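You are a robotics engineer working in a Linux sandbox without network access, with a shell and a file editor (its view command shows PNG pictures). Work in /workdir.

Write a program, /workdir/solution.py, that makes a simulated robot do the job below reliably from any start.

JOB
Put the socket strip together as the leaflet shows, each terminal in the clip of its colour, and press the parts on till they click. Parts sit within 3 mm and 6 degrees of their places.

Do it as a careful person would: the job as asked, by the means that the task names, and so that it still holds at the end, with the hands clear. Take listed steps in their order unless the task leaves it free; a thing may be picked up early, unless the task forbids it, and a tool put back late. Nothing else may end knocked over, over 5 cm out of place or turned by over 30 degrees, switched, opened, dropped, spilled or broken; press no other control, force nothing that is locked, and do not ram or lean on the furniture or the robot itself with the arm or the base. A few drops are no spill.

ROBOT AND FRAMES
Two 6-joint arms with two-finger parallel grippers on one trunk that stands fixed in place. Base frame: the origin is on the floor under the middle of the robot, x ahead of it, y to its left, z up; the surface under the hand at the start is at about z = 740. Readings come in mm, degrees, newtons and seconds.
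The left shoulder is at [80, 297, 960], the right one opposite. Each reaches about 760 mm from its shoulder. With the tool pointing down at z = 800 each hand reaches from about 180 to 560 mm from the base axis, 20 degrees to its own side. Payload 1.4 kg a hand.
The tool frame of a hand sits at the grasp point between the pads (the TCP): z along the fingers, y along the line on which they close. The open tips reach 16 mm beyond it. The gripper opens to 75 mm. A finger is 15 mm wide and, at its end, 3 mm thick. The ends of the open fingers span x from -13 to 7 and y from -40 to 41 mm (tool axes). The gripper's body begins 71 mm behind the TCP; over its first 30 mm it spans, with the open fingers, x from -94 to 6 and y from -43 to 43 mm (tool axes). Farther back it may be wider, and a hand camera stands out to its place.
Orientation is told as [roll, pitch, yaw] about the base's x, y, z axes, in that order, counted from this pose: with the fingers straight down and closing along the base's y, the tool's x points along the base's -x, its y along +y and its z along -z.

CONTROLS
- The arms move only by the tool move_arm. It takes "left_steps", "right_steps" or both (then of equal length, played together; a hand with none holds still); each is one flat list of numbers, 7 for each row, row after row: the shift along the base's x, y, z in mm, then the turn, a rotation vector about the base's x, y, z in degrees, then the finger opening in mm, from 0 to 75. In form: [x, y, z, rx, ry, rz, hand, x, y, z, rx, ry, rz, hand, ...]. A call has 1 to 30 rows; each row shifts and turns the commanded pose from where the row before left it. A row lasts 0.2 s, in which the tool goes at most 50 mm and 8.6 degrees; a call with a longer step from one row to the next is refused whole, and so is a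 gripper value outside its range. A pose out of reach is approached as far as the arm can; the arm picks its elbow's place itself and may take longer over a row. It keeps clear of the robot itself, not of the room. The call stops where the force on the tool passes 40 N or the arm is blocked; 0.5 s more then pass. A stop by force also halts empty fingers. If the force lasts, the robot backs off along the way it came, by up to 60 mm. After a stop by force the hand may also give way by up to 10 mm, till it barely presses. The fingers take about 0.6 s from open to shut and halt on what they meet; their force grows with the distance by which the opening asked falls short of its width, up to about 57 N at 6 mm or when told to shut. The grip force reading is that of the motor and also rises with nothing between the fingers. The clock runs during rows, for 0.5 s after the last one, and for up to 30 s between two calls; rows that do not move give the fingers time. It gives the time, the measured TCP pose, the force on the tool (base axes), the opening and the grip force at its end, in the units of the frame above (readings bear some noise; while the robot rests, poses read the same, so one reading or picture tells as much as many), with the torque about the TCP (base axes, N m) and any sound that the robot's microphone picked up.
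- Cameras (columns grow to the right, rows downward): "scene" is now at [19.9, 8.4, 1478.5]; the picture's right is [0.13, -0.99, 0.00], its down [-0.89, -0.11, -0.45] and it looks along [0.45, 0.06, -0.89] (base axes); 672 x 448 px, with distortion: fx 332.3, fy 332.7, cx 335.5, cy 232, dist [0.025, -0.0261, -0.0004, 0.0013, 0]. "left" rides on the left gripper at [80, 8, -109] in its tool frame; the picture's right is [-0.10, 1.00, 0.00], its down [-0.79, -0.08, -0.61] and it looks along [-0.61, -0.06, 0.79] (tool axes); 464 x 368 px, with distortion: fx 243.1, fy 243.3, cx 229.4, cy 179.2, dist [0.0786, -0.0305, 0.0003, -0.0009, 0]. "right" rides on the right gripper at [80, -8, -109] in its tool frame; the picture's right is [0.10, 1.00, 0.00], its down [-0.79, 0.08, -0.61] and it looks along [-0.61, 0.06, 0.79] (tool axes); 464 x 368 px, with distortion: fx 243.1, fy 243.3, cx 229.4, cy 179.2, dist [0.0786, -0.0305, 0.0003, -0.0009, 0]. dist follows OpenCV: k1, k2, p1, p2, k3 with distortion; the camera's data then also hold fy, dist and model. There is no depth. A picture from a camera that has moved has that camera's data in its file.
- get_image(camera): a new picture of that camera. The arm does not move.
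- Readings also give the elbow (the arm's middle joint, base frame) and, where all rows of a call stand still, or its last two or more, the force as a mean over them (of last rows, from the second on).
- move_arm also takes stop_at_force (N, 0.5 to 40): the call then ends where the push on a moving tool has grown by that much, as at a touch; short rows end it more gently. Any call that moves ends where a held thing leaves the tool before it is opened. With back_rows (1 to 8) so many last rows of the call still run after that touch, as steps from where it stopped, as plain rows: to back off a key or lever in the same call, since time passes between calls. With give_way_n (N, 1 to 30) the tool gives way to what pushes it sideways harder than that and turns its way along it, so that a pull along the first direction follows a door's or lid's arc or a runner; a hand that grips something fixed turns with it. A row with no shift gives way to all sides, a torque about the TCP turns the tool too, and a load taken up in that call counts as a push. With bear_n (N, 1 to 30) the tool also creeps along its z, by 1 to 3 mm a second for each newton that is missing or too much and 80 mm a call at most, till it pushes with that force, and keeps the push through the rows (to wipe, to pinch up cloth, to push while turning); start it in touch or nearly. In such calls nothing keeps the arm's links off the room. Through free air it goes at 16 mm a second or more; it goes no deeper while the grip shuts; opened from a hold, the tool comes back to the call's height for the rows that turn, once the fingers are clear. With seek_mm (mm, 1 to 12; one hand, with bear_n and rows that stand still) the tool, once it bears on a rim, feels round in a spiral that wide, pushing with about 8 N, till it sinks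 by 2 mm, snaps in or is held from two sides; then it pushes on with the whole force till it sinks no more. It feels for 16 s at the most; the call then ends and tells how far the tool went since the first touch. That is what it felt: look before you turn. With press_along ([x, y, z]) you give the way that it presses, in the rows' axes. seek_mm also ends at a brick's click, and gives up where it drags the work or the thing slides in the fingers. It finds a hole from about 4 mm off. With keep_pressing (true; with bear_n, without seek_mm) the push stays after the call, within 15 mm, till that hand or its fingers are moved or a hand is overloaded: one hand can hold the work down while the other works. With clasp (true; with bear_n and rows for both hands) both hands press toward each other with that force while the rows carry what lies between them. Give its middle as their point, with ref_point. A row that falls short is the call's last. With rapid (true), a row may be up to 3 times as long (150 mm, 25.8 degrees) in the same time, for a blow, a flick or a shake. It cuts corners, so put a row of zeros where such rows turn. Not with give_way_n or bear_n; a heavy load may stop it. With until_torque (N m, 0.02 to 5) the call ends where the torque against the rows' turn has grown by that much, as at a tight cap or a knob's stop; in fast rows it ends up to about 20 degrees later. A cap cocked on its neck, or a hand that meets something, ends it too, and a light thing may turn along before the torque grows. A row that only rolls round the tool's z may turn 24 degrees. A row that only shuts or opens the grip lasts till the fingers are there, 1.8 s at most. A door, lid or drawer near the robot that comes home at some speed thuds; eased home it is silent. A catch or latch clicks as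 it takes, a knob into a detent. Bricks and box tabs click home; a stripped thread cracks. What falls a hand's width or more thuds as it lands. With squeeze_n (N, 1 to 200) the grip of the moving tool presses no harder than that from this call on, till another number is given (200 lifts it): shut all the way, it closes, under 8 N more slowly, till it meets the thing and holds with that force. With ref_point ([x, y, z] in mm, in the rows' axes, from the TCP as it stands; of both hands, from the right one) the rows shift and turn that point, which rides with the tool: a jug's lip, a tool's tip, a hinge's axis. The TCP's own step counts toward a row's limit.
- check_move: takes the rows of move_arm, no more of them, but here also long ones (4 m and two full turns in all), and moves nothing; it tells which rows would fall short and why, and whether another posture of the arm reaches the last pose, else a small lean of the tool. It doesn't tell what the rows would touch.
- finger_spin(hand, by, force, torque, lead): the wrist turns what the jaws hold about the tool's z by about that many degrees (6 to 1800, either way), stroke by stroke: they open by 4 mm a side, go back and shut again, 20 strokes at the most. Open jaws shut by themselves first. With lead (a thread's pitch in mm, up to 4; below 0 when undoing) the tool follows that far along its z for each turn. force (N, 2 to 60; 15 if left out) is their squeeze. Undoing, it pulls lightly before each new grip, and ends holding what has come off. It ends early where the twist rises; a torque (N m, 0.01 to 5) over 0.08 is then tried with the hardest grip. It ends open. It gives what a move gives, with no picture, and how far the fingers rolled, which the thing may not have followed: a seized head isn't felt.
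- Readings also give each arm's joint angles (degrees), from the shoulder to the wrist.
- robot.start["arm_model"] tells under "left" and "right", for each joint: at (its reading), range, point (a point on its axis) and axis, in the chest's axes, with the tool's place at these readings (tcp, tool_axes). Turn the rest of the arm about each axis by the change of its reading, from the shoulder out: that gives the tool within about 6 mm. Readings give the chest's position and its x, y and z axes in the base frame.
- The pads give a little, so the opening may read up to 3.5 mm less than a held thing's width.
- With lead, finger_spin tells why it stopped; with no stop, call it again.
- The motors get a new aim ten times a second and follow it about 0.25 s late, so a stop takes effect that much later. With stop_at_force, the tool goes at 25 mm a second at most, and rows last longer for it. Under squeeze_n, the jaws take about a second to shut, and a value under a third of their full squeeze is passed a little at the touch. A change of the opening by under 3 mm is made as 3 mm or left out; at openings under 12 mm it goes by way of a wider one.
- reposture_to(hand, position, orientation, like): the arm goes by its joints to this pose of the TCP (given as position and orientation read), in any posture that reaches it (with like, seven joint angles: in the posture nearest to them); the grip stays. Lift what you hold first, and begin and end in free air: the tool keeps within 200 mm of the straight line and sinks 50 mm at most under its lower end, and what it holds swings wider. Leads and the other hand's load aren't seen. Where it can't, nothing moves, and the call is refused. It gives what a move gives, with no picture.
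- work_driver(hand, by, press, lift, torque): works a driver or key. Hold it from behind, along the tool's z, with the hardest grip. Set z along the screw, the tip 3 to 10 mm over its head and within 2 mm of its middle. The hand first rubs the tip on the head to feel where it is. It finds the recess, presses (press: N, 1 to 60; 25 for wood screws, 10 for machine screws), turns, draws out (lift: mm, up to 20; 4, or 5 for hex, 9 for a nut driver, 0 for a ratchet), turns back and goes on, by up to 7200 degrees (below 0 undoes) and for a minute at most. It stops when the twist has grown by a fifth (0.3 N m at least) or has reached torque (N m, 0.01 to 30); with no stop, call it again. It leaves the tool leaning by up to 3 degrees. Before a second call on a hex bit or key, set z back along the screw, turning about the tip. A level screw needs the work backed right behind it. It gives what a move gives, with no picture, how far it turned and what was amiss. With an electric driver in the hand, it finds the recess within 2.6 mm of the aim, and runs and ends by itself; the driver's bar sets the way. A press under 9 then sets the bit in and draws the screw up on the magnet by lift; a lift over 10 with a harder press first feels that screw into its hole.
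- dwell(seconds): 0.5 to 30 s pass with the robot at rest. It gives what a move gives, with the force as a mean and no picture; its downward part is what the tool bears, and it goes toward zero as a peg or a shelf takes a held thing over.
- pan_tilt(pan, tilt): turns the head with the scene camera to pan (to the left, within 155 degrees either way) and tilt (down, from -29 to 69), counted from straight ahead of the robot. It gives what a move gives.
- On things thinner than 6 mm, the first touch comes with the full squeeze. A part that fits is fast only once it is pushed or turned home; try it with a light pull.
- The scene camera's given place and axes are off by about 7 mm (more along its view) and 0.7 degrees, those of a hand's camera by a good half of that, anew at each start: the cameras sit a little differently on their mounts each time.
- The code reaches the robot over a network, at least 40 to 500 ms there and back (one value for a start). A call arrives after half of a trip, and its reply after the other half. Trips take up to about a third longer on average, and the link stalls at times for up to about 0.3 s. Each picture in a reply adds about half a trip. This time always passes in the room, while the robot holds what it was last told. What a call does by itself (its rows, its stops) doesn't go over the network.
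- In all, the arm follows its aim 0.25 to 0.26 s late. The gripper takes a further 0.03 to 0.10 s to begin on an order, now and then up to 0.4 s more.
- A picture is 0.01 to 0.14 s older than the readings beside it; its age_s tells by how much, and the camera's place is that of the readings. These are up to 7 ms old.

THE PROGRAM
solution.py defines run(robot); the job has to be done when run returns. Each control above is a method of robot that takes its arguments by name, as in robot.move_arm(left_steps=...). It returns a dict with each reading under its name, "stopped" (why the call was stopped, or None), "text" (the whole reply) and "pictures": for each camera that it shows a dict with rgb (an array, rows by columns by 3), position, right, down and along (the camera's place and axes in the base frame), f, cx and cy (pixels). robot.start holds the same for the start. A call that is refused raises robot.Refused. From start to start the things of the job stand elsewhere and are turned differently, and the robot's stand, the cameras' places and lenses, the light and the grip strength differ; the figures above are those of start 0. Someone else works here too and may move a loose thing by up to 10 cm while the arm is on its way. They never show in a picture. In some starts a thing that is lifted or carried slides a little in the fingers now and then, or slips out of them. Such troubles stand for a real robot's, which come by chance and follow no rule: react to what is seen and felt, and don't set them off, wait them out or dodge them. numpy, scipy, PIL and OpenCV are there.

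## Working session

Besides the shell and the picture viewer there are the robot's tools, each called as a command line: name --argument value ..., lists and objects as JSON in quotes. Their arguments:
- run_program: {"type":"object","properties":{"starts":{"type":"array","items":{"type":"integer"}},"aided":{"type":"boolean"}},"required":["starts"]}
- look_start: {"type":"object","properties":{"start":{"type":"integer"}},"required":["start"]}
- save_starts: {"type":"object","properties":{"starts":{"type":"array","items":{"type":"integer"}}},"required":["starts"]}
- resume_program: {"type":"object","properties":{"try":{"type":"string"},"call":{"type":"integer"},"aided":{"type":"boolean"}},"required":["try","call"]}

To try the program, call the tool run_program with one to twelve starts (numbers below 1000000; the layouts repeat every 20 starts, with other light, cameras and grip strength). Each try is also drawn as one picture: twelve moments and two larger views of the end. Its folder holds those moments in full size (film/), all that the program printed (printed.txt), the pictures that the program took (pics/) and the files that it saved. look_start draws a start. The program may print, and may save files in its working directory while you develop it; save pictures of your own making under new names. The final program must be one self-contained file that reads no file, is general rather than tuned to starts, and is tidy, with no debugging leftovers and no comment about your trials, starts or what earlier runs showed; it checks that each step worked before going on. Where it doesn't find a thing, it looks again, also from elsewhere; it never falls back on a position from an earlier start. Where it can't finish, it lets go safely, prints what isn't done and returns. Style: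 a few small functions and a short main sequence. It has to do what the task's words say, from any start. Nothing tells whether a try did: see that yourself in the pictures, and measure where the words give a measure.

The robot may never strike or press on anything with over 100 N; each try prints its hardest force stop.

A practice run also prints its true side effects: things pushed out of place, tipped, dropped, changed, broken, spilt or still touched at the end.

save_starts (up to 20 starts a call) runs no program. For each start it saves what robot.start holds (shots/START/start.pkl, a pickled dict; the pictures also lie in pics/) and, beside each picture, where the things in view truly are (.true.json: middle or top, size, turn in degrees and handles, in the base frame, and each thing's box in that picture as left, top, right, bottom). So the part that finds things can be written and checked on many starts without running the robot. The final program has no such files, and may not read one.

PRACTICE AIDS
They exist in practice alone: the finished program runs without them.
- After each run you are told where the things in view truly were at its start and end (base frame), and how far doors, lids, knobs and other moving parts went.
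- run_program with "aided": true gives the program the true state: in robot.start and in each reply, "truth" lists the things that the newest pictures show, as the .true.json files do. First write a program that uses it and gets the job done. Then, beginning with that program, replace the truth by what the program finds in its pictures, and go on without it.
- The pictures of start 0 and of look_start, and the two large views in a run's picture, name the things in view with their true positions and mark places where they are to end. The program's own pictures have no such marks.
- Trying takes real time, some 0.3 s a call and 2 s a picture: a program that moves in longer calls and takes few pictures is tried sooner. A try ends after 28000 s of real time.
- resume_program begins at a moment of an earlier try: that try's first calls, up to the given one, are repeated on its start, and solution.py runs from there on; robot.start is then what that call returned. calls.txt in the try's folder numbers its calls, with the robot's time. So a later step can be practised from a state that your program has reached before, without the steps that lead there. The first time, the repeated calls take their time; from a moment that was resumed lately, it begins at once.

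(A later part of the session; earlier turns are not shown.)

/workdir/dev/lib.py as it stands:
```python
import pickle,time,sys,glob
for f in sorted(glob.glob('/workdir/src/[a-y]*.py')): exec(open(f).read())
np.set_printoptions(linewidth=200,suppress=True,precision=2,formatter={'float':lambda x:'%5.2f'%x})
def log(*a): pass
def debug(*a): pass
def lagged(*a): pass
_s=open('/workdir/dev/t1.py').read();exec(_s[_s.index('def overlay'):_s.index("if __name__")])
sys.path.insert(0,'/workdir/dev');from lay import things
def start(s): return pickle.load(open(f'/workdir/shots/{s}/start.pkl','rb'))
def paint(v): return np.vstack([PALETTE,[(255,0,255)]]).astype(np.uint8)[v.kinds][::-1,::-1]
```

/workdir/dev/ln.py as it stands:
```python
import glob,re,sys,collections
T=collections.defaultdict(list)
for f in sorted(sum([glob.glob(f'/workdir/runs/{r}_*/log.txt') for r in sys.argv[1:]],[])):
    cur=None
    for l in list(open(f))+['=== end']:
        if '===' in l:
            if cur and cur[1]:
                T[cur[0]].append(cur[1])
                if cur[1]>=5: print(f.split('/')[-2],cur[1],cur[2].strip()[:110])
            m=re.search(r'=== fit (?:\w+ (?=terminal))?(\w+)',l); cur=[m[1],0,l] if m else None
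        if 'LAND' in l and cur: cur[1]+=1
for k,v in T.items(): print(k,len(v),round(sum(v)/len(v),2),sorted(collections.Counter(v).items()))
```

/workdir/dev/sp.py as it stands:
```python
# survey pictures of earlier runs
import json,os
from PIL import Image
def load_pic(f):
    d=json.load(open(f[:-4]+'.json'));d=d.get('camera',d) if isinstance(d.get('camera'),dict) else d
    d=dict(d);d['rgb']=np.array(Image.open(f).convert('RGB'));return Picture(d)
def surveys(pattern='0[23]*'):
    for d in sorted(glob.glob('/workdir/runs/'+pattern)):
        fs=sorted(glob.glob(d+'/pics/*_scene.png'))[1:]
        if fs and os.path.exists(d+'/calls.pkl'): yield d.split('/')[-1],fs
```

run_program --starts '[211,231,251,271,208,209,210,212,213,217,218,219]' --aided true

```text
start 211: the program ran to its end; ended at 1369 s after 608 calls; force stops 0; side effects: none; picture: runs/041_start211/film.png
truly, at the start (base frame, mm): socket housing middle [528.0, 155.0, 759.0], turned -99.0 degrees; cable grommet middle [498.0, 474.0, 756.0], turned -76.0 degrees; cable grommet middle [520.0, 387.0, 756.0], turned -76.0 degrees; brown terminal middle [458.0, 346.0, 752.0], turned -76.0 degrees; green terminal middle [424.0, 482.0, 752.0], turned -76.0 degrees; blue terminal middle [441.0, 414.0, 752.0], turned -76.0 degrees; carrier frame middle [611.0, 456.0, 751.0], turned -76.0 degrees; socket module middle [540.0, -28.0, 759.0], turned -89.0 degrees; socket module middle [543.0, -188.0, 759.0], turned -89.0 degrees; switch module middle [542.0, -108.0, 757.0], turned -89.0 degrees; switch rocker middle [461.0, -69.0, 750.0], turned -89.0 degrees; switch rocker middle [463.0, -149.0, 750.0], turned -89.0 degrees; cover frame middle [616.0, -97.0, 750.0],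 turned -88.0 degrees; green terminal tray middle [538.0, 438.0, 746.0], turned -76.0 degrees
truly, at the end (base frame, mm): socket housing middle [445.0, 120.0, 759.0], turned -89.0 degrees; carrier frame middle [445.0, 120.0, 779.0], turned -89.0 degrees; socket module middle [444.0, 174.0, 785.0], turned -88.0 degrees; socket module middle [446.0, 66.0, 785.0], turned -90.0 degrees; switch rocker middle [445.0, 132.0, 797.0], turned -88.0 degrees; switch rocker middle [446.0, 108.0, 797.0], turned -89.0 degrees; cover frame middle [445.0, 120.0, 792.0], turned -89.0 degrees; green terminal tray middle [538.0, 438.0, 746.0], turned -76.0 degrees
the socket strip is together

start 231: the program ran to its end; ended at 969 s after 558 calls; force stops 0; side effects: none; picture: runs/041_start231/film.png
truly, at the start (base frame, mm): socket housing middle [528.0, 155.0, 759.0], turned -99.0 degrees; cable grommet middle [498.0, 475.0, 756.0], turned -76.0 degrees; cable grommet middle [519.0, 387.0, 756.0], turned -76.0 degrees; brown terminal middle [458.0, 346.0, 752.0], turned -76.0 degrees; green terminal middle [424.0, 482.0, 752.0], turned -76.0 degrees; blue terminal middle [441.0, 414.0, 752.0], turned -76.0 degrees; carrier frame middle [611.0, 456.0, 751.0], turned -76.0 degrees; socket module middle [540.0, -28.0, 759.0], turned -89.0 degrees; socket module middle [543.0, -187.0, 759.0], turned -89.0 degrees; switch module middle [542.0, -107.0, 757.0], turned -89.0 degrees; switch rocker middle [461.0, -69.0, 750.0], turned -89.0 degrees; switch rocker middle [463.0, -149.0, 750.0], turned -89.0 degrees; cover frame middle [616.0, -97.0, 750.0], turned -88.0 degrees; green terminal tray middle [538.0, 438.0, 746.0], turned -76.0 degrees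; spray rose middle [690.0, -455.0, 754.0], turned -90.0 degrees
truly, at the end (base frame, mm): socket housing middle [434.0, 118.0, 759.0], turned -91.0 degrees; cable grommet middle [433.0, 25.0, 766.0], turned -90.0 degrees; carrier frame middle [434.0, 118.0, 779.0], turned -91.0 degrees; socket module middle [435.0, 172.0, 785.0], turned -91.0 degrees; socket module middle [433.0, 64.0, 785.0], turned -91.0 degrees; switch rocker middle [434.0, 130.0, 797.0], turned -91.0 degrees; switch rocker middle [434.0, 106.0, 797.0], turned -92.0 degrees; cover frame middle [434.0, 118.0, 792.0], turned -90.0 degrees; green terminal tray middle [538.0, 438.0, 746.0], turned -76.0 degrees
the socket strip is together

start 251: the program ran to its end; ended at 1184 s after 561 calls; force stops 0; side effects: none; picture: runs/041_start251/film.png
truly, at the start (base frame, mm): socket housing middle [528.0, 155.0, 759.0], turned -99.0 degrees; cable grommet middle [498.0, 474.0, 756.0], turned -76.0 degrees; cable grommet middle [520.0, 387.0, 756.0], turned -76.0 degrees; brown terminal middle [458.0, 346.0, 752.0], turned -76.0 degrees; green terminal middle [424.0, 482.0, 752.0], turned -76.0 degrees; blue terminal middle [441.0, 414.0, 752.0], turned -76.0 degrees; carrier frame middle [611.0, 456.0, 751.0], turned -76.0 degrees; socket module middle [540.0, -28.0, 759.0], turned -89.0 degrees; socket module middle [543.0, -188.0, 759.0], turned -89.0 degrees; switch module middle [542.0, -108.0, 757.0], turned -89.0 degrees; switch rocker middle [461.0, -69.0, 750.0], turned -89.0 degrees; switch rocker middle [463.0, -149.0, 750.0], turned -89.0 degrees; cover frame middle [616.0, -97.0, 750.0], turned -88.0 degrees; green terminal tray middle [538.0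, 438.0, 746.0], turned -76.0 degrees
truly, at the end (base frame, mm): socket housing middle [437.0, 124.0, 759.0], turned -91.0 degrees; carrier frame middle [437.0, 124.0, 779.0], turned -91.0 degrees; socket module middle [438.0, 178.0, 785.0], turned -90.0 degrees; socket module middle [437.0, 70.0, 785.0], turned -90.0 degrees; switch rocker middle [437.0, 136.0, 797.0], turned -90.0 degrees; switch rocker middle [437.0, 112.0, 797.0], turned -91.0 degrees; cover frame middle [437.0, 124.0, 792.0], turned -90.0 degrees; green terminal tray middle [538.0, 438.0, 746.0], turned -76.0 degrees
green terminal: it slipped out of the fingers
green terminal: the green terminal is not where it was
the socket strip is together

start 271: the program ran to its end; ended at 1230 s after 620 calls; force stops 0; side effects: none; picture: runs/041_start271/film.png
truly, at the start (base frame, mm): socket housing middle [528.0, 155.0, 759.0], turned -99.0 degrees; cable grommet middle [498.0, 475.0, 756.0], turned -76.0 degrees; cable grommet middle [519.0, 387.0, 756.0], turned -76.0 degrees; brown terminal middle [458.0, 346.0, 752.0], turned -76.0 degrees; green terminal middle [424.0, 482.0, 752.0], turned -76.0 degrees; blue terminal middle [441.0, 414.0, 752.0], turned -76.0 degrees; carrier frame middle [611.0, 456.0, 751.0], turned -76.0 degrees; socket module middle [540.0, -28.0, 759.0], turned -89.0 degrees; socket module middle [543.0, -187.0, 759.0], turned -89.0 degrees; switch module middle [542.0, -107.0, 757.0], turned -89.0 degrees; switch rocker middle [461.0, -69.0, 750.0], turned -89.0 degrees; switch rocker middle [463.0, -149.0, 750.0], turned -89.0 degrees; cover frame middle [616.0, -97.0, 750.0], turned -88.0 degrees; green terminal tray middle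 [538.0, 438.0, 746.0], turned -76.0 degrees
truly, at the end (base frame, mm): socket housing middle [440.0, 117.0, 759.0], turned -90.0 degrees; carrier frame middle [440.0, 117.0, 779.0], turned -90.0 degrees; socket module middle [441.0, 171.0, 785.0], turned -90.0 degrees; socket module middle [440.0, 63.0, 785.0], turned -90.0 degrees; switch rocker middle [440.0, 129.0, 797.0], turned -90.0 degrees; switch rocker middle [440.0, 105.0, 797.0], turned -90.0 degrees; cover frame middle [440.0, 117.0, 792.0], turned -90.0 degrees; green terminal tray middle [538.0, 438.0, 746.0], turned -76.0 degrees
brown terminal: no arm reaches its place
brown terminal: no arm reaches its place
brown terminal: no arm reaches its place
grommet: the grommet is not where it was
the socket strip is together

start 208: the program ran to its end; ended at 725 s after 421 calls; force stops 0; side effects: none; picture: runs/041_start208/film.png
truly, at the start (base frame, mm): socket housing middle [462.0, 78.0, 759.0], turned -112.0 degrees; cable grommet middle [449.0, 433.0, 756.0], turned -91.0 degrees; cable grommet middle [447.0, 343.0, 756.0], turned -91.0 degrees; brown terminal middle [377.0, 319.0, 752.0], turned -91.0 degrees; green terminal middle [379.0, 459.0, 752.0], turned -91.0 degrees; blue terminal middle [378.0, 389.0, 752.0], turned -91.0 degrees; carrier frame middle [553.0, 386.0, 751.0], turned -91.0 degrees; socket module middle [453.0, -119.0, 759.0], turned -88.0 degrees; socket module middle [458.0, -279.0, 759.0], turned -88.0 degrees; switch module middle [455.0, -199.0, 757.0], turned -88.0 degrees; switch rocker middle [374.0, -161.0, 750.0], turned -88.0 degrees; switch rocker middle [376.0, -241.0, 750.0], turned -88.0 degrees; cover frame middle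 [550.0, -196.0, 750.0], turned -88.0 degrees; green module tray middle [475.0, -198.0, 746.0], turned -88.0 degrees; green terminal tray middle [478.0, 387.0, 746.0], turned -91.0 degrees
truly, at the end (base frame, mm): socket housing middle [394.0, 32.0, 759.0], turned -87.0 degrees; cable grommet middle [400.0, -61.0, 766.0], turned -87.0 degrees; brown terminal middle [391.0, 82.0, 753.0], turned -85.0 degrees; green terminal middle [394.0, 32.0, 753.0], turned 93.0 degrees; blue terminal middle [397.0, -18.0, 753.0], turned -88.0 degrees; carrier frame middle [394.0, 32.0, 779.0], turned -87.0 degrees; socket module middle [398.0, -22.0, 785.0], turned -87.0 degrees; socket module middle [391.0, 86.0, 785.0], turned -87.0 degrees; switch module middle [394.0, 32.0, 784.0], turned -87.0 degrees; switch rocker middle [395.0, 20.0, 797.0], turned -88.0 degrees; switch rocker middle [394.0, 44.0, 797.0], turned -87.0 degrees; cover frame middle [394.0, 32.0, 792.0], turned -87.0 degrees; green terminal tray middle [478.0, 387.0, 746.0], turned -91.0 degrees; green module tray middle [475.0, -198.0, 746.0], turned -88.0 degrees
the socket strip is together

start 209: the program ran to its end; ended at 772 s after 427 calls; force stops 0; side effects: none; picture: runs/041_start209/film.png
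truly, at the start (base frame, mm): socket housing middle [441.0, 126.0, 759.0], turned -91.0 degrees; cable grommet middle [324.0, 429.0, 756.0], turned -88.0 degrees; cable grommet middle [327.0, 339.0, 756.0], turned -88.0 degrees; brown terminal middle [259.0, 311.0, 752.0], turned -88.0 degrees; green terminal middle [253.0, 451.0, 752.0], turned -88.0 degrees; blue terminal middle [256.0, 381.0, 752.0], turned -88.0 degrees; carrier frame middle [452.0, 373.0, 751.0], turned -76.0 degrees; socket module middle [365.0, -67.0, 759.0], turned -92.0 degrees; socket module middle [358.0, -227.0, 759.0], turned -92.0 degrees; switch module middle [361.0, -147.0, 757.0], turned -92.0 degrees; switch rocker middle [283.0, -104.0, 750.0], turned -92.0 degrees; switch rocker middle [280.0, -184.0, 750.0], turned -92.0 degrees; cover frame middle [456.0, -151.0, 750.0], turned -92.0 degrees; green module tray middle [381.0, -148.0, 746.0], turned -92.0 degrees; green terminal tray middle [356.0, 385.0, 746.0], turned -88.0 degrees; socket leaflet middle [674.0, 104.0, 873.0], turned -83.0 degrees
truly, at the end (base frame, mm): socket housing middle [356.0, 90.0, 759.0], turned -88.0 degrees; cable grommet middle [360.0, -4.0, 766.0], turned -88.0 degrees; carrier frame middle [356.0, 90.0, 779.0], turned -88.0 degrees; socket module middle [354.0, 144.0, 785.0], turned -88.0 degrees; socket module middle [358.0, 37.0, 785.0], turned -89.0 degrees; switch module middle [356.0, 90.0, 784.0], turned -88.0 degrees; switch rocker middle [355.0, 102.0, 797.0], turned -87.0 degrees; switch rocker middle [356.0, 78.0, 797.0], turned -90.0 degrees; cover frame middle [356.0, 90.0, 792.0], turned -88.0 degrees; green terminal tray middle [356.0, 385.0, 746.0], turned -88.0 degrees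; spray rose middle [540.0, -505.0, 754.0], turned -90.0 degrees; swirl ring middle [540.0, -580.0, 754.0], turned -90.0 degrees; new cartridge middle [535.0, -660.0, 764.0], turned -90.0 degrees; green module tray middle [381.0, -148.0, 746.0], turned -92.0 degrees; white parts tray middle [600.0, -580.0, 746.0], turned -90.0 degrees
the socket strip is together

start 210: the program ran to its end; ended at 803 s after 451 calls; force stops 0; side effects: none; picture: runs/041_start210/film.png
truly, at the start (base frame, mm): socket housing middle [432.0, 169.0, 759.0], turned -79.0 degrees; cable grommet middle [379.0, 483.0, 756.0], turned -88.0 degrees; cable grommet middle [382.0, 393.0, 756.0], turned -88.0 degrees; brown terminal middle [313.0, 366.0, 752.0], turned -88.0 degrees; green terminal middle [309.0, 506.0, 752.0], turned -88.0 degrees; blue terminal middle [311.0, 436.0, 752.0], turned -88.0 degrees; carrier frame middle [486.0, 441.0, 751.0], turned -88.0 degrees; socket module middle [385.0, -64.0, 759.0], turned -93.0 degrees; socket module middle [376.0, -223.0, 759.0], turned -93.0 degrees; switch module middle [381.0, -144.0, 757.0], turned -93.0 degrees; switch rocker middle [303.0, -99.0, 750.0], turned -93.0 degrees; switch rocker middle [298.0, -179.0, 750.0], turned -93.0 degrees; cover frame middle [475.0, -149.0, 750.0], turned -93.0 degrees; green module tray middle [400.0, -145.0, 746.0], turned -93.0 degrees; green terminal tray middle [411.0, 439.0, 746.0], turned -88.0 degrees; socket leaflet middle [680.0, 160.0, 873.0], turned -90.0 degrees
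truly, at the end (base frame, mm): socket housing middle [379.0, 81.0, 759.0], turned -93.0 degrees; cable grommet middle [374.0, -13.0, 766.0], turned -93.0 degrees; carrier frame middle [379.0, 81.0, 779.0], turned -93.0 degrees; socket module middle [382.0, 135.0, 785.0], turned -93.0 degrees; socket module middle [376.0, 27.0, 785.0], turned -93.0 degrees; switch module middle [379.0, 81.0, 784.0], turned -93.0 degrees; switch rocker middle [380.0, 93.0, 797.0], turned -93.0 degrees; switch rocker middle [378.0, 69.0, 797.0], turned -94.0 degrees; cover frame middle [379.0, 81.0, 792.0], turned -93.0 degrees; green terminal tray middle [411.0, 439.0, 746.0], turned -88.0 degrees; spray rose middle [540.0, -455.0, 754.0], turned -90.0 degrees; swirl ring middle [540.0, -530.0, 754.0], turned -90.0 degrees; new cartridge middle [535.0, -610.0, 764.0], turned -90.0 degrees; green module tray middle [401.0, -148.0, 746.0], turned -93.0 degrees; white parts tray middle [600.0, -530.0, 746.0], turned -90.0 degrees
the socket strip is together

start 212: the program ran to its end; ended at 1389 s after 764 calls; force stops 0; side effects: none; picture: runs/041_start212/film.png
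truly, at the start (base frame, mm): socket housing middle [471.0, 168.0, 759.0], turned -122.0 degrees; cable grommet middle [457.0, 508.0, 756.0], turned -99.0 degrees; cable grommet middle [443.0, 419.0, 756.0], turned -99.0 degrees; brown terminal middle [370.0, 405.0, 752.0], turned -99.0 degrees; green terminal middle [391.0, 543.0, 752.0], turned -99.0 degrees; blue terminal middle [381.0, 474.0, 752.0], turned -99.0 degrees; carrier frame middle [554.0, 448.0, 751.0], turned -99.0 degrees; socket module middle [476.0, -28.0, 759.0], turned -100.0 degrees; socket module middle [447.0, -185.0, 759.0], turned -100.0 degrees; switch module middle [461.0, -107.0, 757.0], turned -100.0 degrees; switch rocker middle [390.0, -53.0, 750.0], turned -100.0 degrees; switch rocker middle [375.0, -132.0, 750.0], turned -100.0 degrees; cover frame middle [555.0, -124.0, 750.0], turned -100.0 degrees; green terminal tray middle [480.0, 459.0, 746.0], turned -99.0 degrees; green module tray middle [481.0, -110.0, 746.0], turned -100.0 degrees; spray rose middle [640.0, -455.0, 754.0], turned -90.0 degrees
truly, at the end (base frame, mm): socket housing middle [377.0, 166.0, 759.0], turned -89.0 degrees; cable grommet middle [380.0, 72.0, 766.0], turned -89.0 degrees; carrier frame middle [377.0, 166.0, 779.0], turned 91.0 degrees; socket module middle [376.0, 220.0, 785.0], turned -89.0 degrees; socket module middle [378.0, 112.0, 785.0], turned -89.0 degrees; switch rocker middle [377.0, 178.0, 797.0], turned -89.0 degrees; switch rocker middle [377.0, 154.0, 797.0], turned -89.0 degrees; cover frame middle [377.0, 166.0, 792.0], turned -89.0 degrees; green terminal tray middle [480.0, 459.0, 746.0], turned -99.0 degrees; spray rose middle [640.0, -455.0, 754.0], turned -90.0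 degrees; swirl ring middle [640.0, -530.0, 754.0], turned -90.0 degrees; new cartridge middle [635.0, -610.0, 764.0], turned -90.0 degrees
cover: it does not go in
the socket strip is together

start 213: the program ran to its end; ended at 774 s after 460 calls; force stops 0; side effects: none; picture: runs/041_start213/film.png
truly, at the start (base frame, mm): socket housing middle [366.0, 173.0, 759.0], turned -127.0 degrees; cable grommet middle [378.0, 517.0, 756.0], turned -89.0 degrees; cable grommet middle [379.0, 427.0, 756.0], turned -89.0 degrees; brown terminal middle [310.0, 401.0, 752.0], turned -89.0 degrees; green terminal middle [307.0, 541.0, 752.0], turned -89.0 degrees; blue terminal middle [309.0, 471.0, 752.0], turned -89.0 degrees; carrier frame middle [484.0, 473.0, 751.0], turned -89.0 degrees; socket module middle [391.0, -68.0, 759.0], turned -89.0 degrees; socket module middle [394.0, -228.0, 759.0], turned -89.0 degrees; switch module middle [393.0, -148.0, 757.0], turned -89.0 degrees; switch rocker middle [312.0, -110.0, 750.0], turned -89.0 degrees; switch rocker middle [313.0, -190.0, 750.0], turned -89.0 degrees; cover frame middle [488.0, -147.0, 750.0], turned -89.0 degrees; green module tray middle [413.0, -148.0, 746.0], turned -89.0 degrees; green terminal tray middle [409.0, 472.0, 746.0], turned -89.0 degrees; socket leaflet middle [680.0, 160.0, 873.0], turned -90.0 degrees
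truly, at the end (base frame, mm): socket housing middle [357.0, 80.0, 759.0], turned -88.0 degrees; carrier frame middle [357.0, 80.0, 779.0], turned -88.0 degrees; socket module middle [356.0, 134.0, 785.0], turned -89.0 degrees; socket module middle [359.0, 26.0, 785.0], turned -89.0 degrees; switch module middle [357.0, 80.0, 784.0], turned -88.0 degrees; switch rocker middle [357.0, 92.0, 797.0], turned -88.0 degrees; switch rocker middle [357.0, 68.0, 797.0], turned -89.0 degrees; cover frame middle [357.0, 80.0, 792.0], turned -89.0 degrees; green terminal tray middle [409.0, 472.0, 746.0], turned -89.0 degrees; spray rose middle [540.0, -455.0, 754.0], turned -90.0 degrees; swirl ring middle [540.0, -530.0, 754.0], turned -90.0 degrees; new cartridge middle [535.0, -610.0, 764.0], turned -90.0 degrees; green module tray middle [413.0, -148.0, 746.0], turned -89.0 degrees; white parts tray middle [600.0, -530.0, 746.0], turned -90.0 degrees
the socket strip is together

start 217: the program ran to its end; ended at 1220 s after 685 calls; force stops 0; side effects: none; picture: runs/041_start217/film.png
truly, at the start (base frame, mm): socket housing middle [412.0, 53.0, 759.0], turned -74.0 degrees; cable grommet middle [403.0, 392.0, 756.0], turned -100.0 degrees; cable grommet middle [387.0, 303.0, 756.0], turned -100.0 degrees; brown terminal middle [314.0, 290.0, 752.0], turned -100.0 degrees; green terminal middle [338.0, 428.0, 752.0], turned -100.0 degrees; blue terminal middle [326.0, 359.0, 752.0], turned -100.0 degrees; carrier frame middle [498.0, 329.0, 751.0], turned -100.0 degrees; socket module middle [437.0, -133.0, 759.0], turned -95.0 degrees; socket module middle [422.0, -293.0, 759.0], turned -95.0 degrees; switch module middle [429.0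, -213.0, 757.0], turned -95.0 degrees; switch rocker middle [353.0, -166.0, 750.0], turned -95.0 degrees; switch rocker middle [346.0, -246.0, 750.0], turned -95.0 degrees; cover frame middle [524.0, -222.0, 750.0], turned -95.0 degrees; green terminal tray middle [424.0, 342.0, 746.0], turned -100.0 degrees; green module tray middle [449.0, -215.0, 746.0], turned -95.0 degrees; socket leaflet middle [730.0, 163.0, 873.0], turned -92.0 degrees
truly, at the end (base frame, mm): socket housing middle [451.0, 44.0, 759.0], turned -72.0 degrees; cable grommet middle [423.0, 133.0, 766.0], turned -72.0 degrees; cable grommet middle [480.0, -46.0, 766.0], turned -72.0 degrees; brown terminal middle [436.0, 91.0, 753.0], turned -72.0 degrees; green terminal middle [451.0, 44.0, 753.0], turned 108.0 degrees; blue terminal middle [467.0, -4.0, 753.0], turned 107.0 degrees; carrier frame middle [451.0, 44.0, 779.0], turned -72.0 degrees; socket module middle [468.0, -8.0, 785.0], turned -72.0 degrees; socket module middle [435.0, 95.0, 785.0], turned -72.0 degrees; switch module middle [451.0, 44.0, 784.0], turned -72.0 degrees; switch rocker middle [455.0, 32.0, 797.0], turned -72.0 degrees; switch rocker middle [448.0, 55.0, 797.0], turned -72.0 degrees; cover frame middle [451.0, 44.0, 792.0], turned -72.0 degrees; green terminal tray middle [424.0, 342.0, 746.0], turned -100.0 degrees; green module tray middle [449.0, -215.0, 746.0], turned -95.0 degrees; spray rose middle [590.0, -555.0, 754.0], turned -90.0 degrees
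rocker: it does not go in
the socket strip is together

start 218: the program ran to its end; ended at 1029 s after 513 calls; force stops 0; side effects: none; picture: runs/041_start218/film.png
truly, at the start (base frame, mm): socket housing middle [493.0, 107.0, 759.0], turned -98.0 degrees; cable grommet middle [469.0, 471.0, 756.0], turned -89.0 degrees; cable grommet middle [471.0, 381.0, 756.0], turned -89.0 degrees; brown terminal middle [402.0, 354.0, 752.0], turned -89.0 degrees; green terminal middle [399.0, 494.0, 752.0], turned -89.0 degrees; blue terminal middle [400.0, 424.0, 752.0], turned -89.0 degrees; carrier frame middle [575.0, 429.0, 751.0], turned -89.0 degrees; socket module middle [456.0, -73.0, 759.0], turned -89.0 degrees; socket module middle [457.0, -233.0, 759.0], turned -89.0 degrees; switch module middle [456.0, -153.0, 757.0], turned -89.0 degrees; switch rocker middle [376.0, -114.0, 750.0], turned -89.0 degrees; switch rocker middle [377.0, -194.0, 750.0], turned -89.0 degrees; cover frame middle [551.0, -152.0, 750.0], turned -89.0 degrees; green terminal tray middle [500.0, 427.0, 746.0], turned -89.0 degrees; green module tray middle [476.0, -153.0, 746.0], turned -89.0 degrees; spray rose middle [640.0, -505.0, 754.0], turned -90.0 degrees
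truly, at the end (base frame, mm): socket housing middle [406.0, 86.0, 759.0], turned -89.0 degrees; cable grommet middle [405.0, 180.0, 766.0], turned -90.0 degrees; cable grommet middle [407.0, -8.0, 766.0], turned -89.0 degrees; blue terminal middle [406.0, 36.0, 753.0], turned 89.0 degrees; carrier frame middle [406.0, 86.0, 779.0], turned -89.0 degrees; socket module middle [405.0, 140.0, 785.0], turned -89.0 degrees; socket module middle [406.0, 32.0, 785.0], turned -90.0 degrees; switch module middle [406.0, 86.0, 784.0], turned -89.0 degrees; switch rocker middle [406.0, 98.0, 797.0], turned -90.0 degrees; switch rocker middle [406.0, 74.0, 797.0], turned -90.0 degrees; cover frame middle [406.0, 86.0, 792.0], turned -90.0 degrees; green terminal tray middle [500.0, 427.0, 746.0], turned -89.0 degrees
socket: no arm can bring it to its place
the socket strip is together

start 219: the program ran to its end; ended at 1140 s after 601 calls; force stops 0; side effects: none; picture: runs/041_start219/film.png
truly, at the start (base frame, mm): socket housing middle [436.0, 167.0, 759.0], turned -114.0 degrees; cable grommet middle [396.0, 521.0, 756.0], turned -93.0 degrees; cable grommet middle [391.0, 431.0, 756.0], turned -93.0 degrees; brown terminal middle [319.0, 411.0, 752.0], turned -93.0 degrees; green terminal middle [327.0, 550.0, 752.0], turned -93.0 degrees; blue terminal middle [323.0, 480.0, 752.0], turned -93.0 degrees; carrier frame middle [498.0, 470.0, 751.0], turned -93.0 degrees; socket module middle [415.0, -59.0, 759.0], turned -96.0 degrees; socket module middle [399.0, -218.0, 759.0], turned -96.0 degrees; switch module middle [407.0, -138.0, 757.0], turned -96.0 degrees; switch rocker middle [332.0, -90.0, 750.0], turned -96.0 degrees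; switch rocker middle [323.0, -170.0, 750.0], turned -96.0 degrees; cover frame middle [501.0, -148.0, 750.0], turned -96.0 degrees; green module tray middle [427.0, -140.0, 746.0], turned -96.0 degrees; spray rose middle [590.0, -455.0, 754.0], turned -90.0 degrees; green terminal tray middle [423.0, 475.0, 746.0], turned -93.0 degrees
truly, at the end (base frame, mm): socket housing middle [408.0, 97.0, 759.0], turned -100.0 degrees; cable grommet middle [393.0, 4.0, 766.0], turned -99.0 degrees; carrier frame middle [408.0, 97.0, 779.0], turned 81.0 degrees; socket module middle [417.0, 150.0, 785.0], turned -99.0 degrees; socket module middle [399.0, 43.0, 785.0], turned -100.0 degrees; switch module middle [408.0, 97.0, 784.0], turned -100.0 degrees; switch rocker middle [410.0, 109.0, 797.0], turned -100.0 degrees; switch rocker middle [406.0, 85.0, 797.0], turned -101.0 degrees; cover frame middle [408.0, 97.0, 792.0], turned -100.0 degrees; green terminal tray middle [423.0, 475.0, 746.0], turned -93.0 degrees; spray rose middle [590.0, -455.0, 754.0], turned -90.0 degrees; swirl ring middle [590.0, -530.0, 754.0], turned -90.0 degrees; new cartridge middle [585.0, -610.0, 764.0], turned -90.0 degrees; green module tray middle [427.0, -143.0, 746.0], turned -96.0 degrees
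grommet: the grommet is not where it was
the socket strip is together
```

```bash
cd /workdir && python dev/hd.py 041 | cut -c1-220; python dev/ln.py 041; grep -E "===|MISHAP|served|survey housing" runs/041_start271/log.txt | head -24 | cut -c1-130;  grep -E "===|MISHAP|served|survey (housing|socket)" runs/041_start218/log.txt | sed -n '/socket no arm/,+8p' | cut -c1-130; grep -B12 "MISHAP socket" runs/041_start218/log.txt | grep -E "===|served|MISHAP"
```

```text
041_start208 {'snap': 10} seated 12 worst [1.2 0.  2. ] [] Fmax 26
041_start209 {'snap': 10} seated 12 worst [1. 0. 2.] [] Fmax 21
041_start210 {'snap': 10} seated 12 worst [0.6 0.  2. ] [] Fmax 23
041_start211 {'snap': 10} seated 12 worst [0.9 0.  1. ] [] Fmax 27
041_start212 {'snap': 10} seated 12 worst [1.5 0.  1. ] [] Fmax 26
041_start213 {'snap': 10} seated 12 worst [0.9 0.  1. ] [] Fmax 26
041_start217 {'snap': 10} seated 12 worst [1.1 0.  1. ] [] Fmax 23
041_start218 {'snap': 10} seated 12 worst [0.9 0.  2. ] [] Fmax 22
041_start219 {'snap': 10} seated 12 worst [1.5 0.  1. ] [] Fmax 21
041_start231 {'snap': 10} seated 12 worst [0.8 0.  1. ] [] Fmax 26
041_start251 {'snap': 10} seated 12 worst [1.7 0.  1. ] [] Fmax 26
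041_start271 {'snap': 10} seated 12 worst [1.1 0.  2. ] [] Fmax 26
041_start210 5 [316] === fit rocker left 3.00 [  0. -15. -90.] [ -0.   -15.   -89.19]
041_start211 7 [515] === fit cover left 3.00 [  0. -15. -90.] [ -0.   -15.   -89.13]
041_start212 15 [471] === fit cover right 8.31 [ -0. -25.  78.] [  0.   -25.    81.02]
041_start212 7 [670] === fit cover right 9.29 [ -0. -25.  78.] [  0. -25.  90.]
041_start217 5 [303] === fit switch right 4.76 [  0. -15.  90.] [  0.   -15.   107.85]
041_start217 15 [378] === fit rocker right 5.39 [  0. -15.  90.] [  0.  -15.  108.3]
041_start218 6 [428] === fit cover right 7.61 [  0. -25.  90.] [  0.   -25.    89.54]
041_start219 10 [318] === fit rocker left 3.00 [  0. -15. -90.] [ -0.   -15.   -89.44]
041_start219 11 [470] === fit cover right 4.54 [  0. -20.  84.] [  0.   -20.    76.92]
041_start251 5 [91] === fit blue terminal left 5.31 [  0. -15. -75.] [ -0.   -15.   -90.51]
041_start271 5 [136] === fit grommet left 3.00 [ -0. -15.  15.] [ -0. -15.  -0.]
terminal 36 1.33 [(1, 30), (2, 2), (3, 3), (5, 1)]
grommet 24 1.67 [(1, 16), (2, 2), (3, 5), (5, 1)]
carrier 12 1.0 [(1, 12)]
socket 24 1.08 [(1, 23), (3, 1)]
switch 12 1.58 [(1, 8), (2, 3), (5, 1)]
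rocker 25 2.36 [(1, 18), (2, 2), (3, 1), (4, 1), (5, 1), (10, 1), (15, 1)]
cover 13 4.23 [(1, 7), (2, 1), (6, 1), (7, 2), (11, 1), (15, 1)]
[4] survey housing 0.73 [549.04 161.54 740.  ] -102.00
[4] served 2 46
[4] served 2 46
[4] MISHAP brown terminal no arm reaches its place
[6] survey housing 0.73 [549.04 161.49 740.  ] -102.00
[6] served 2 46
[6] MISHAP brown terminal no arm reaches its place
[8] survey housing 0.73 [549.04 161.54 740.  ] -102.00
[8] served 2 46
[8] MISHAP brown terminal no arm reaches its place
[10] survey housing 0.72 [546.56 166.86 740.  ] -102.00
[10] served 26 46
[10] === move housing left 5.58 [546.56 166.86] [435.  147.5] [   0.  -15. -102.]
[34] === fit brown terminal left 3.00 [  0. -15. -75.] [  0. -15. -90.]
[70] === fit green terminal left 3.00 [  0. -15. -75.] [ -0.   -15.   -90.74]
[99] === fit blue terminal left 3.00 [  0. -15. -75.] [ -0.   -15.   -90.44]
[128] === fit grommet left 3.00 [ -0. -15.  15.] [ -0.   -15.     0.71]
[132] MISHAP grommet the grommet is not where it was
[136] survey housing 0.79 [442.73 140.29 740.  ] -90.00
[136] === fit grommet left 3.00 [ -0. -15.  15.] [ -0. -15.  -0.]
[215] === fit grommet left 4.00 [ -0. -20.   0.] [ -0.   -20.    -2.56]
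[268] served 41 41
[268] === move carrier left 8.13 [633.01 460.7 ] [502.5 425. ] [  0. -35.  12.]
[283] === fit carrier left 3.00 [  0. -15. -90.] [  0.   -15.   -88.65]
[270] MISHAP socket no arm can bring it to its place
[274] survey housing 0.68 [402.39  81.24 740.  ] -90.00
[274] survey socket 0.75 [ 466.78 -228.41  744.  ] -90.00
[274] === fit socket right 3.00 [  0. -15.  90.] [  0. -15.  90.]
[311] === fit switch right 4.43 [  0. -15.  90.] [  0.   -15.    88.69]
[364] === fit rocker right 4.99 [  0. -20.  90.] [  0.   -20.    89.23]
[393] === fit rocker right 3.96 [  0. -15.  90.] [  0.   -15.    89.28]
[428] === fit cover right 7.61 [  0. -25.  90.] [  0.   -25.    89.54]
[270] served 45 45
[270] MISHAP socket no arm can bring it to its place
```

```bash
cd /workdir && for r in 041_start218 040_start118; do grep -E "survey|=== (fit|move) (socket|hous)|calibrated" runs/$r/log.txt | head -22 | cut -c1-130; done
```

```text
[4] survey housing 0.76 [506.06 112.8  740.  ] -96.00
[4] survey cover 0.90 [ 564.65 -147.12  744.  ] -90.00
[4] survey rocker 0.98 [ 385.05 -189.68  744.  ] -90.00
[4] survey rocker 0.97 [ 385.06 -110.89  744.  ] -90.00
[4] survey switch 0.93 [ 467.3  -147.93  744.  ] -90.00
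[4] survey socket 0.78 [466.75 -67.64 744.  ] -90.00
[4] survey socket 0.74 [695.28 262.91 740.  ] -90.00
[4] survey carrier 0.65 [591.64 436.19 744.  ] -90.00
[4] survey grommet 0.87 [484.12 386.34 744.  ] -90.00
[4] survey grommet 0.85 [481.7  476.08 744.  ] -90.00
[4] survey blue terminal 0.79 [416.28 432.78 744.  ] -90.00
[4] survey green terminal 0.78 [413.85 501.25 744.  ] -90.00
[4] survey brown terminal 0.91 [416.31 361.86 744.  ] -90.00
[4] === move housing left 3.83 [506.06 112.8 ] [382.5  95. ] [  0. -15. -96.]
[10] calibrated left [-1.05  0.55 -0.73  0.43 -1.27  1.73] [array([15.8 ,  9.21]), array([9.29, 4.2 ])]
[239] === fit socket left 7.12 [  0. -25. -90.] [ -0.   -25.   -91.35]
[274] survey housing 0.68 [402.39  81.24 740.  ] -90.00
[274] survey cover 0.90 [ 562.19 -147.13  744.  ] -90.00
[274] survey rocker 0.98 [ 385.05 -189.69  744.  ] -90.00
[274] survey rocker 0.98 [ 385.06 -110.89  744.  ] -90.00
[274] survey switch 0.92 [ 467.34 -150.38  744.  ] -90.00
[274] survey socket 0.75 [ 466.78 -228.41  744.  ] -90.00
[4] survey housing 0.73 [510.98 105.55 740.  ] -96.00
[4] survey cover 0.89 [ 569.58 -161.91  744.  ] -90.00
[4] survey rocker 0.99 [ 389.98 -204.48  744.  ] -90.00
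[4] survey rocker 0.98 [ 389.99 -123.22  744.  ] -90.00
[4] survey switch 0.94 [ 472.21 -162.6   744.  ] -90.00
[4] survey socket 0.77 [471.62 -79.82 744.  ] -90.00
[4] survey socket 0.72 [697.81  44.49 740.  ] -90.00
[4] survey carrier 0.65 [599.02 436.19 744.  ] -90.00
[4] survey grommet 0.89 [489.01 383.9  744.  ] -90.00
[4] survey grommet 0.87 [489.02 476.07 744.  ] -90.00
[4] survey blue terminal 0.82 [418.75 430.32 744.  ] -90.00
[4] survey green terminal 0.79 [416.32 501.23 744.  ] -90.00
[4] survey brown terminal 0.90 [418.79 356.96 744.  ] -90.00
[4] === move housing left 4.24 [510.98 105.55] [390.   87.5] [  0. -15. -96.]
[10] calibrated left [-0.77  1.11 -1.71  0.73 -1.22  2.05] [array([22.18,  9.89]), array([13.49, -0.54])]
[239] === fit socket right 7.04 [  0. -25.  90.] [  0.   -25.    91.63]
[247] calibrated right [-0.38  0.84 -1.35 -1.74  2.21  2.93] [array([ 7.81, -2.51]), array([1.7 , 3.27])]
[280] survey housing 0.69 [402.58  71.72 740.  ] -90.00
[280] survey cover 0.90 [ 569.58 -161.92  744.  ] -90.00
[280] survey rocker 0.99 [ 389.98 -204.48  744.  ] -90.00
[280] survey rocker 0.98 [ 389.99 -123.22  744.  ] -90.00
[280] survey switch 0.94 [ 472.23 -165.05  744.  ] -90.00
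```

```bash
cd /workdir && grep -hE "survey (cover|rocker|switch|socket|carrier|grommet|[a-z]+ terminal).* 740\. " -H runs/0{30,31,35,39,40,41}_*/log.txt | sed 's/runs.//; s/.log.txt//' | awk '{k=$1; sub(/:.*/,"",k); k=k $3; if(!(k in s)){s[k]=1; print}}' | cut -c1-120; cat dev/sv.py
```

```text
031_start32:[4] survey cover 0.57 [ 554.97 -115.53  740.  ] -102.00
031_start32:[4] survey rocker 0.79 [ 641.45 -521.93  740.  ] -135.00
031_start32:[4] survey switch 0.57 [364.16 407.39 740.  ] -165.00
031_start32:[4] survey socket 0.61 [474.37 -18.96 740.  ] -105.00
031_start32:[4] survey carrier 0.24 [ 544.95 -434.03  740.  ] -102.00
031_start32:[4] survey grommet 0.83 [438.41 422.17 740.  ] -30.00
031_start32:[4] survey blue terminal 0.72 [377.48 481.81 740.  ] -15.00
031_start32:[4] survey brown terminal 0.36 [463.08 520.87 740.  ] -45.00
035_start51:[38] survey brown terminal 0.93 [421.72  63.18 740.  ] -90.00
040_start111:[667] survey cover 0.77 [564.98 133.62 740.  ] -90.00
040_start118:[4] survey socket 0.72 [697.81  44.49 740.  ] -90.00
041_start218:[4] survey socket 0.74 [695.28 262.91 740.  ] -90.00
# survey margins on stored pictures: sv.py pattern
exec(open('/workdir/dev/lib.py').read());exec(open('/workdir/dev/sp.py').read())
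if len(sys.argv)>2: exec(open(sys.argv[2]).read())
NM={'housing':'socket housing','grommet':'cable grommet','carrier':'carrier frame','socket':'socket module','switch':'switch module','rocker':'switch rocker','cover':'cover frame'}
REC={}
def log(*a):
    if a[0]=='survey': L.append(a[1:])
class Rb:
    def pan_tilt(s,**k): pass
    def get_image(s,**k): return {'pictures':{'scene':s.p.data}}
Bench.clear=lambda s:None
for name,fs in surveys(sys.argv[1]):
    c=pickle.load(open(f'/workdir/runs/{name}/calls.pkl','rb'))
    tr=next((o['truth'] for n,nm,kw,o in c if nm=='get_image' and kw['camera']=='scene' and 'truth' in o),None)
    if tr is None: continue
    rb=Rb();rb.start=start(0);rb.p=load_pic(fs[0]);b=Bench(rb);L=[];t0=time.time();b.survey(5);out=[]
    for k,lk,*pl in L:
        T=[t for t in tr if t['name']==NM.get(k,k)]
        e=min((norm(pl[0][:2]-t['centre'][:2]),abs(wrap(pl[1]-t['yaw'],360 if k=='housing' else 90 if k=='socket' else 180))) for t in T) if T and pl else (np.nan,0)
        REC.setdefault(k,[]).append((lk,*e))
        if e[0]>22 or lk<0.5: out.append(f'{k} {lk:.2f} {e[0]:.0f}mm')
    if out: print(name,out)
print('t',time.time()-t0)
for k,v in REC.items():
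    v=np.array(v);print(k,'likeness min %.2f med %.2f'%(v[:,0].min(),np.median(v[:,0])),'err max %.0f'%np.nanmax(v[:,1]),'yaw>20: %d/%d'%((v[:,2]>20).sum(),len(v)))
```

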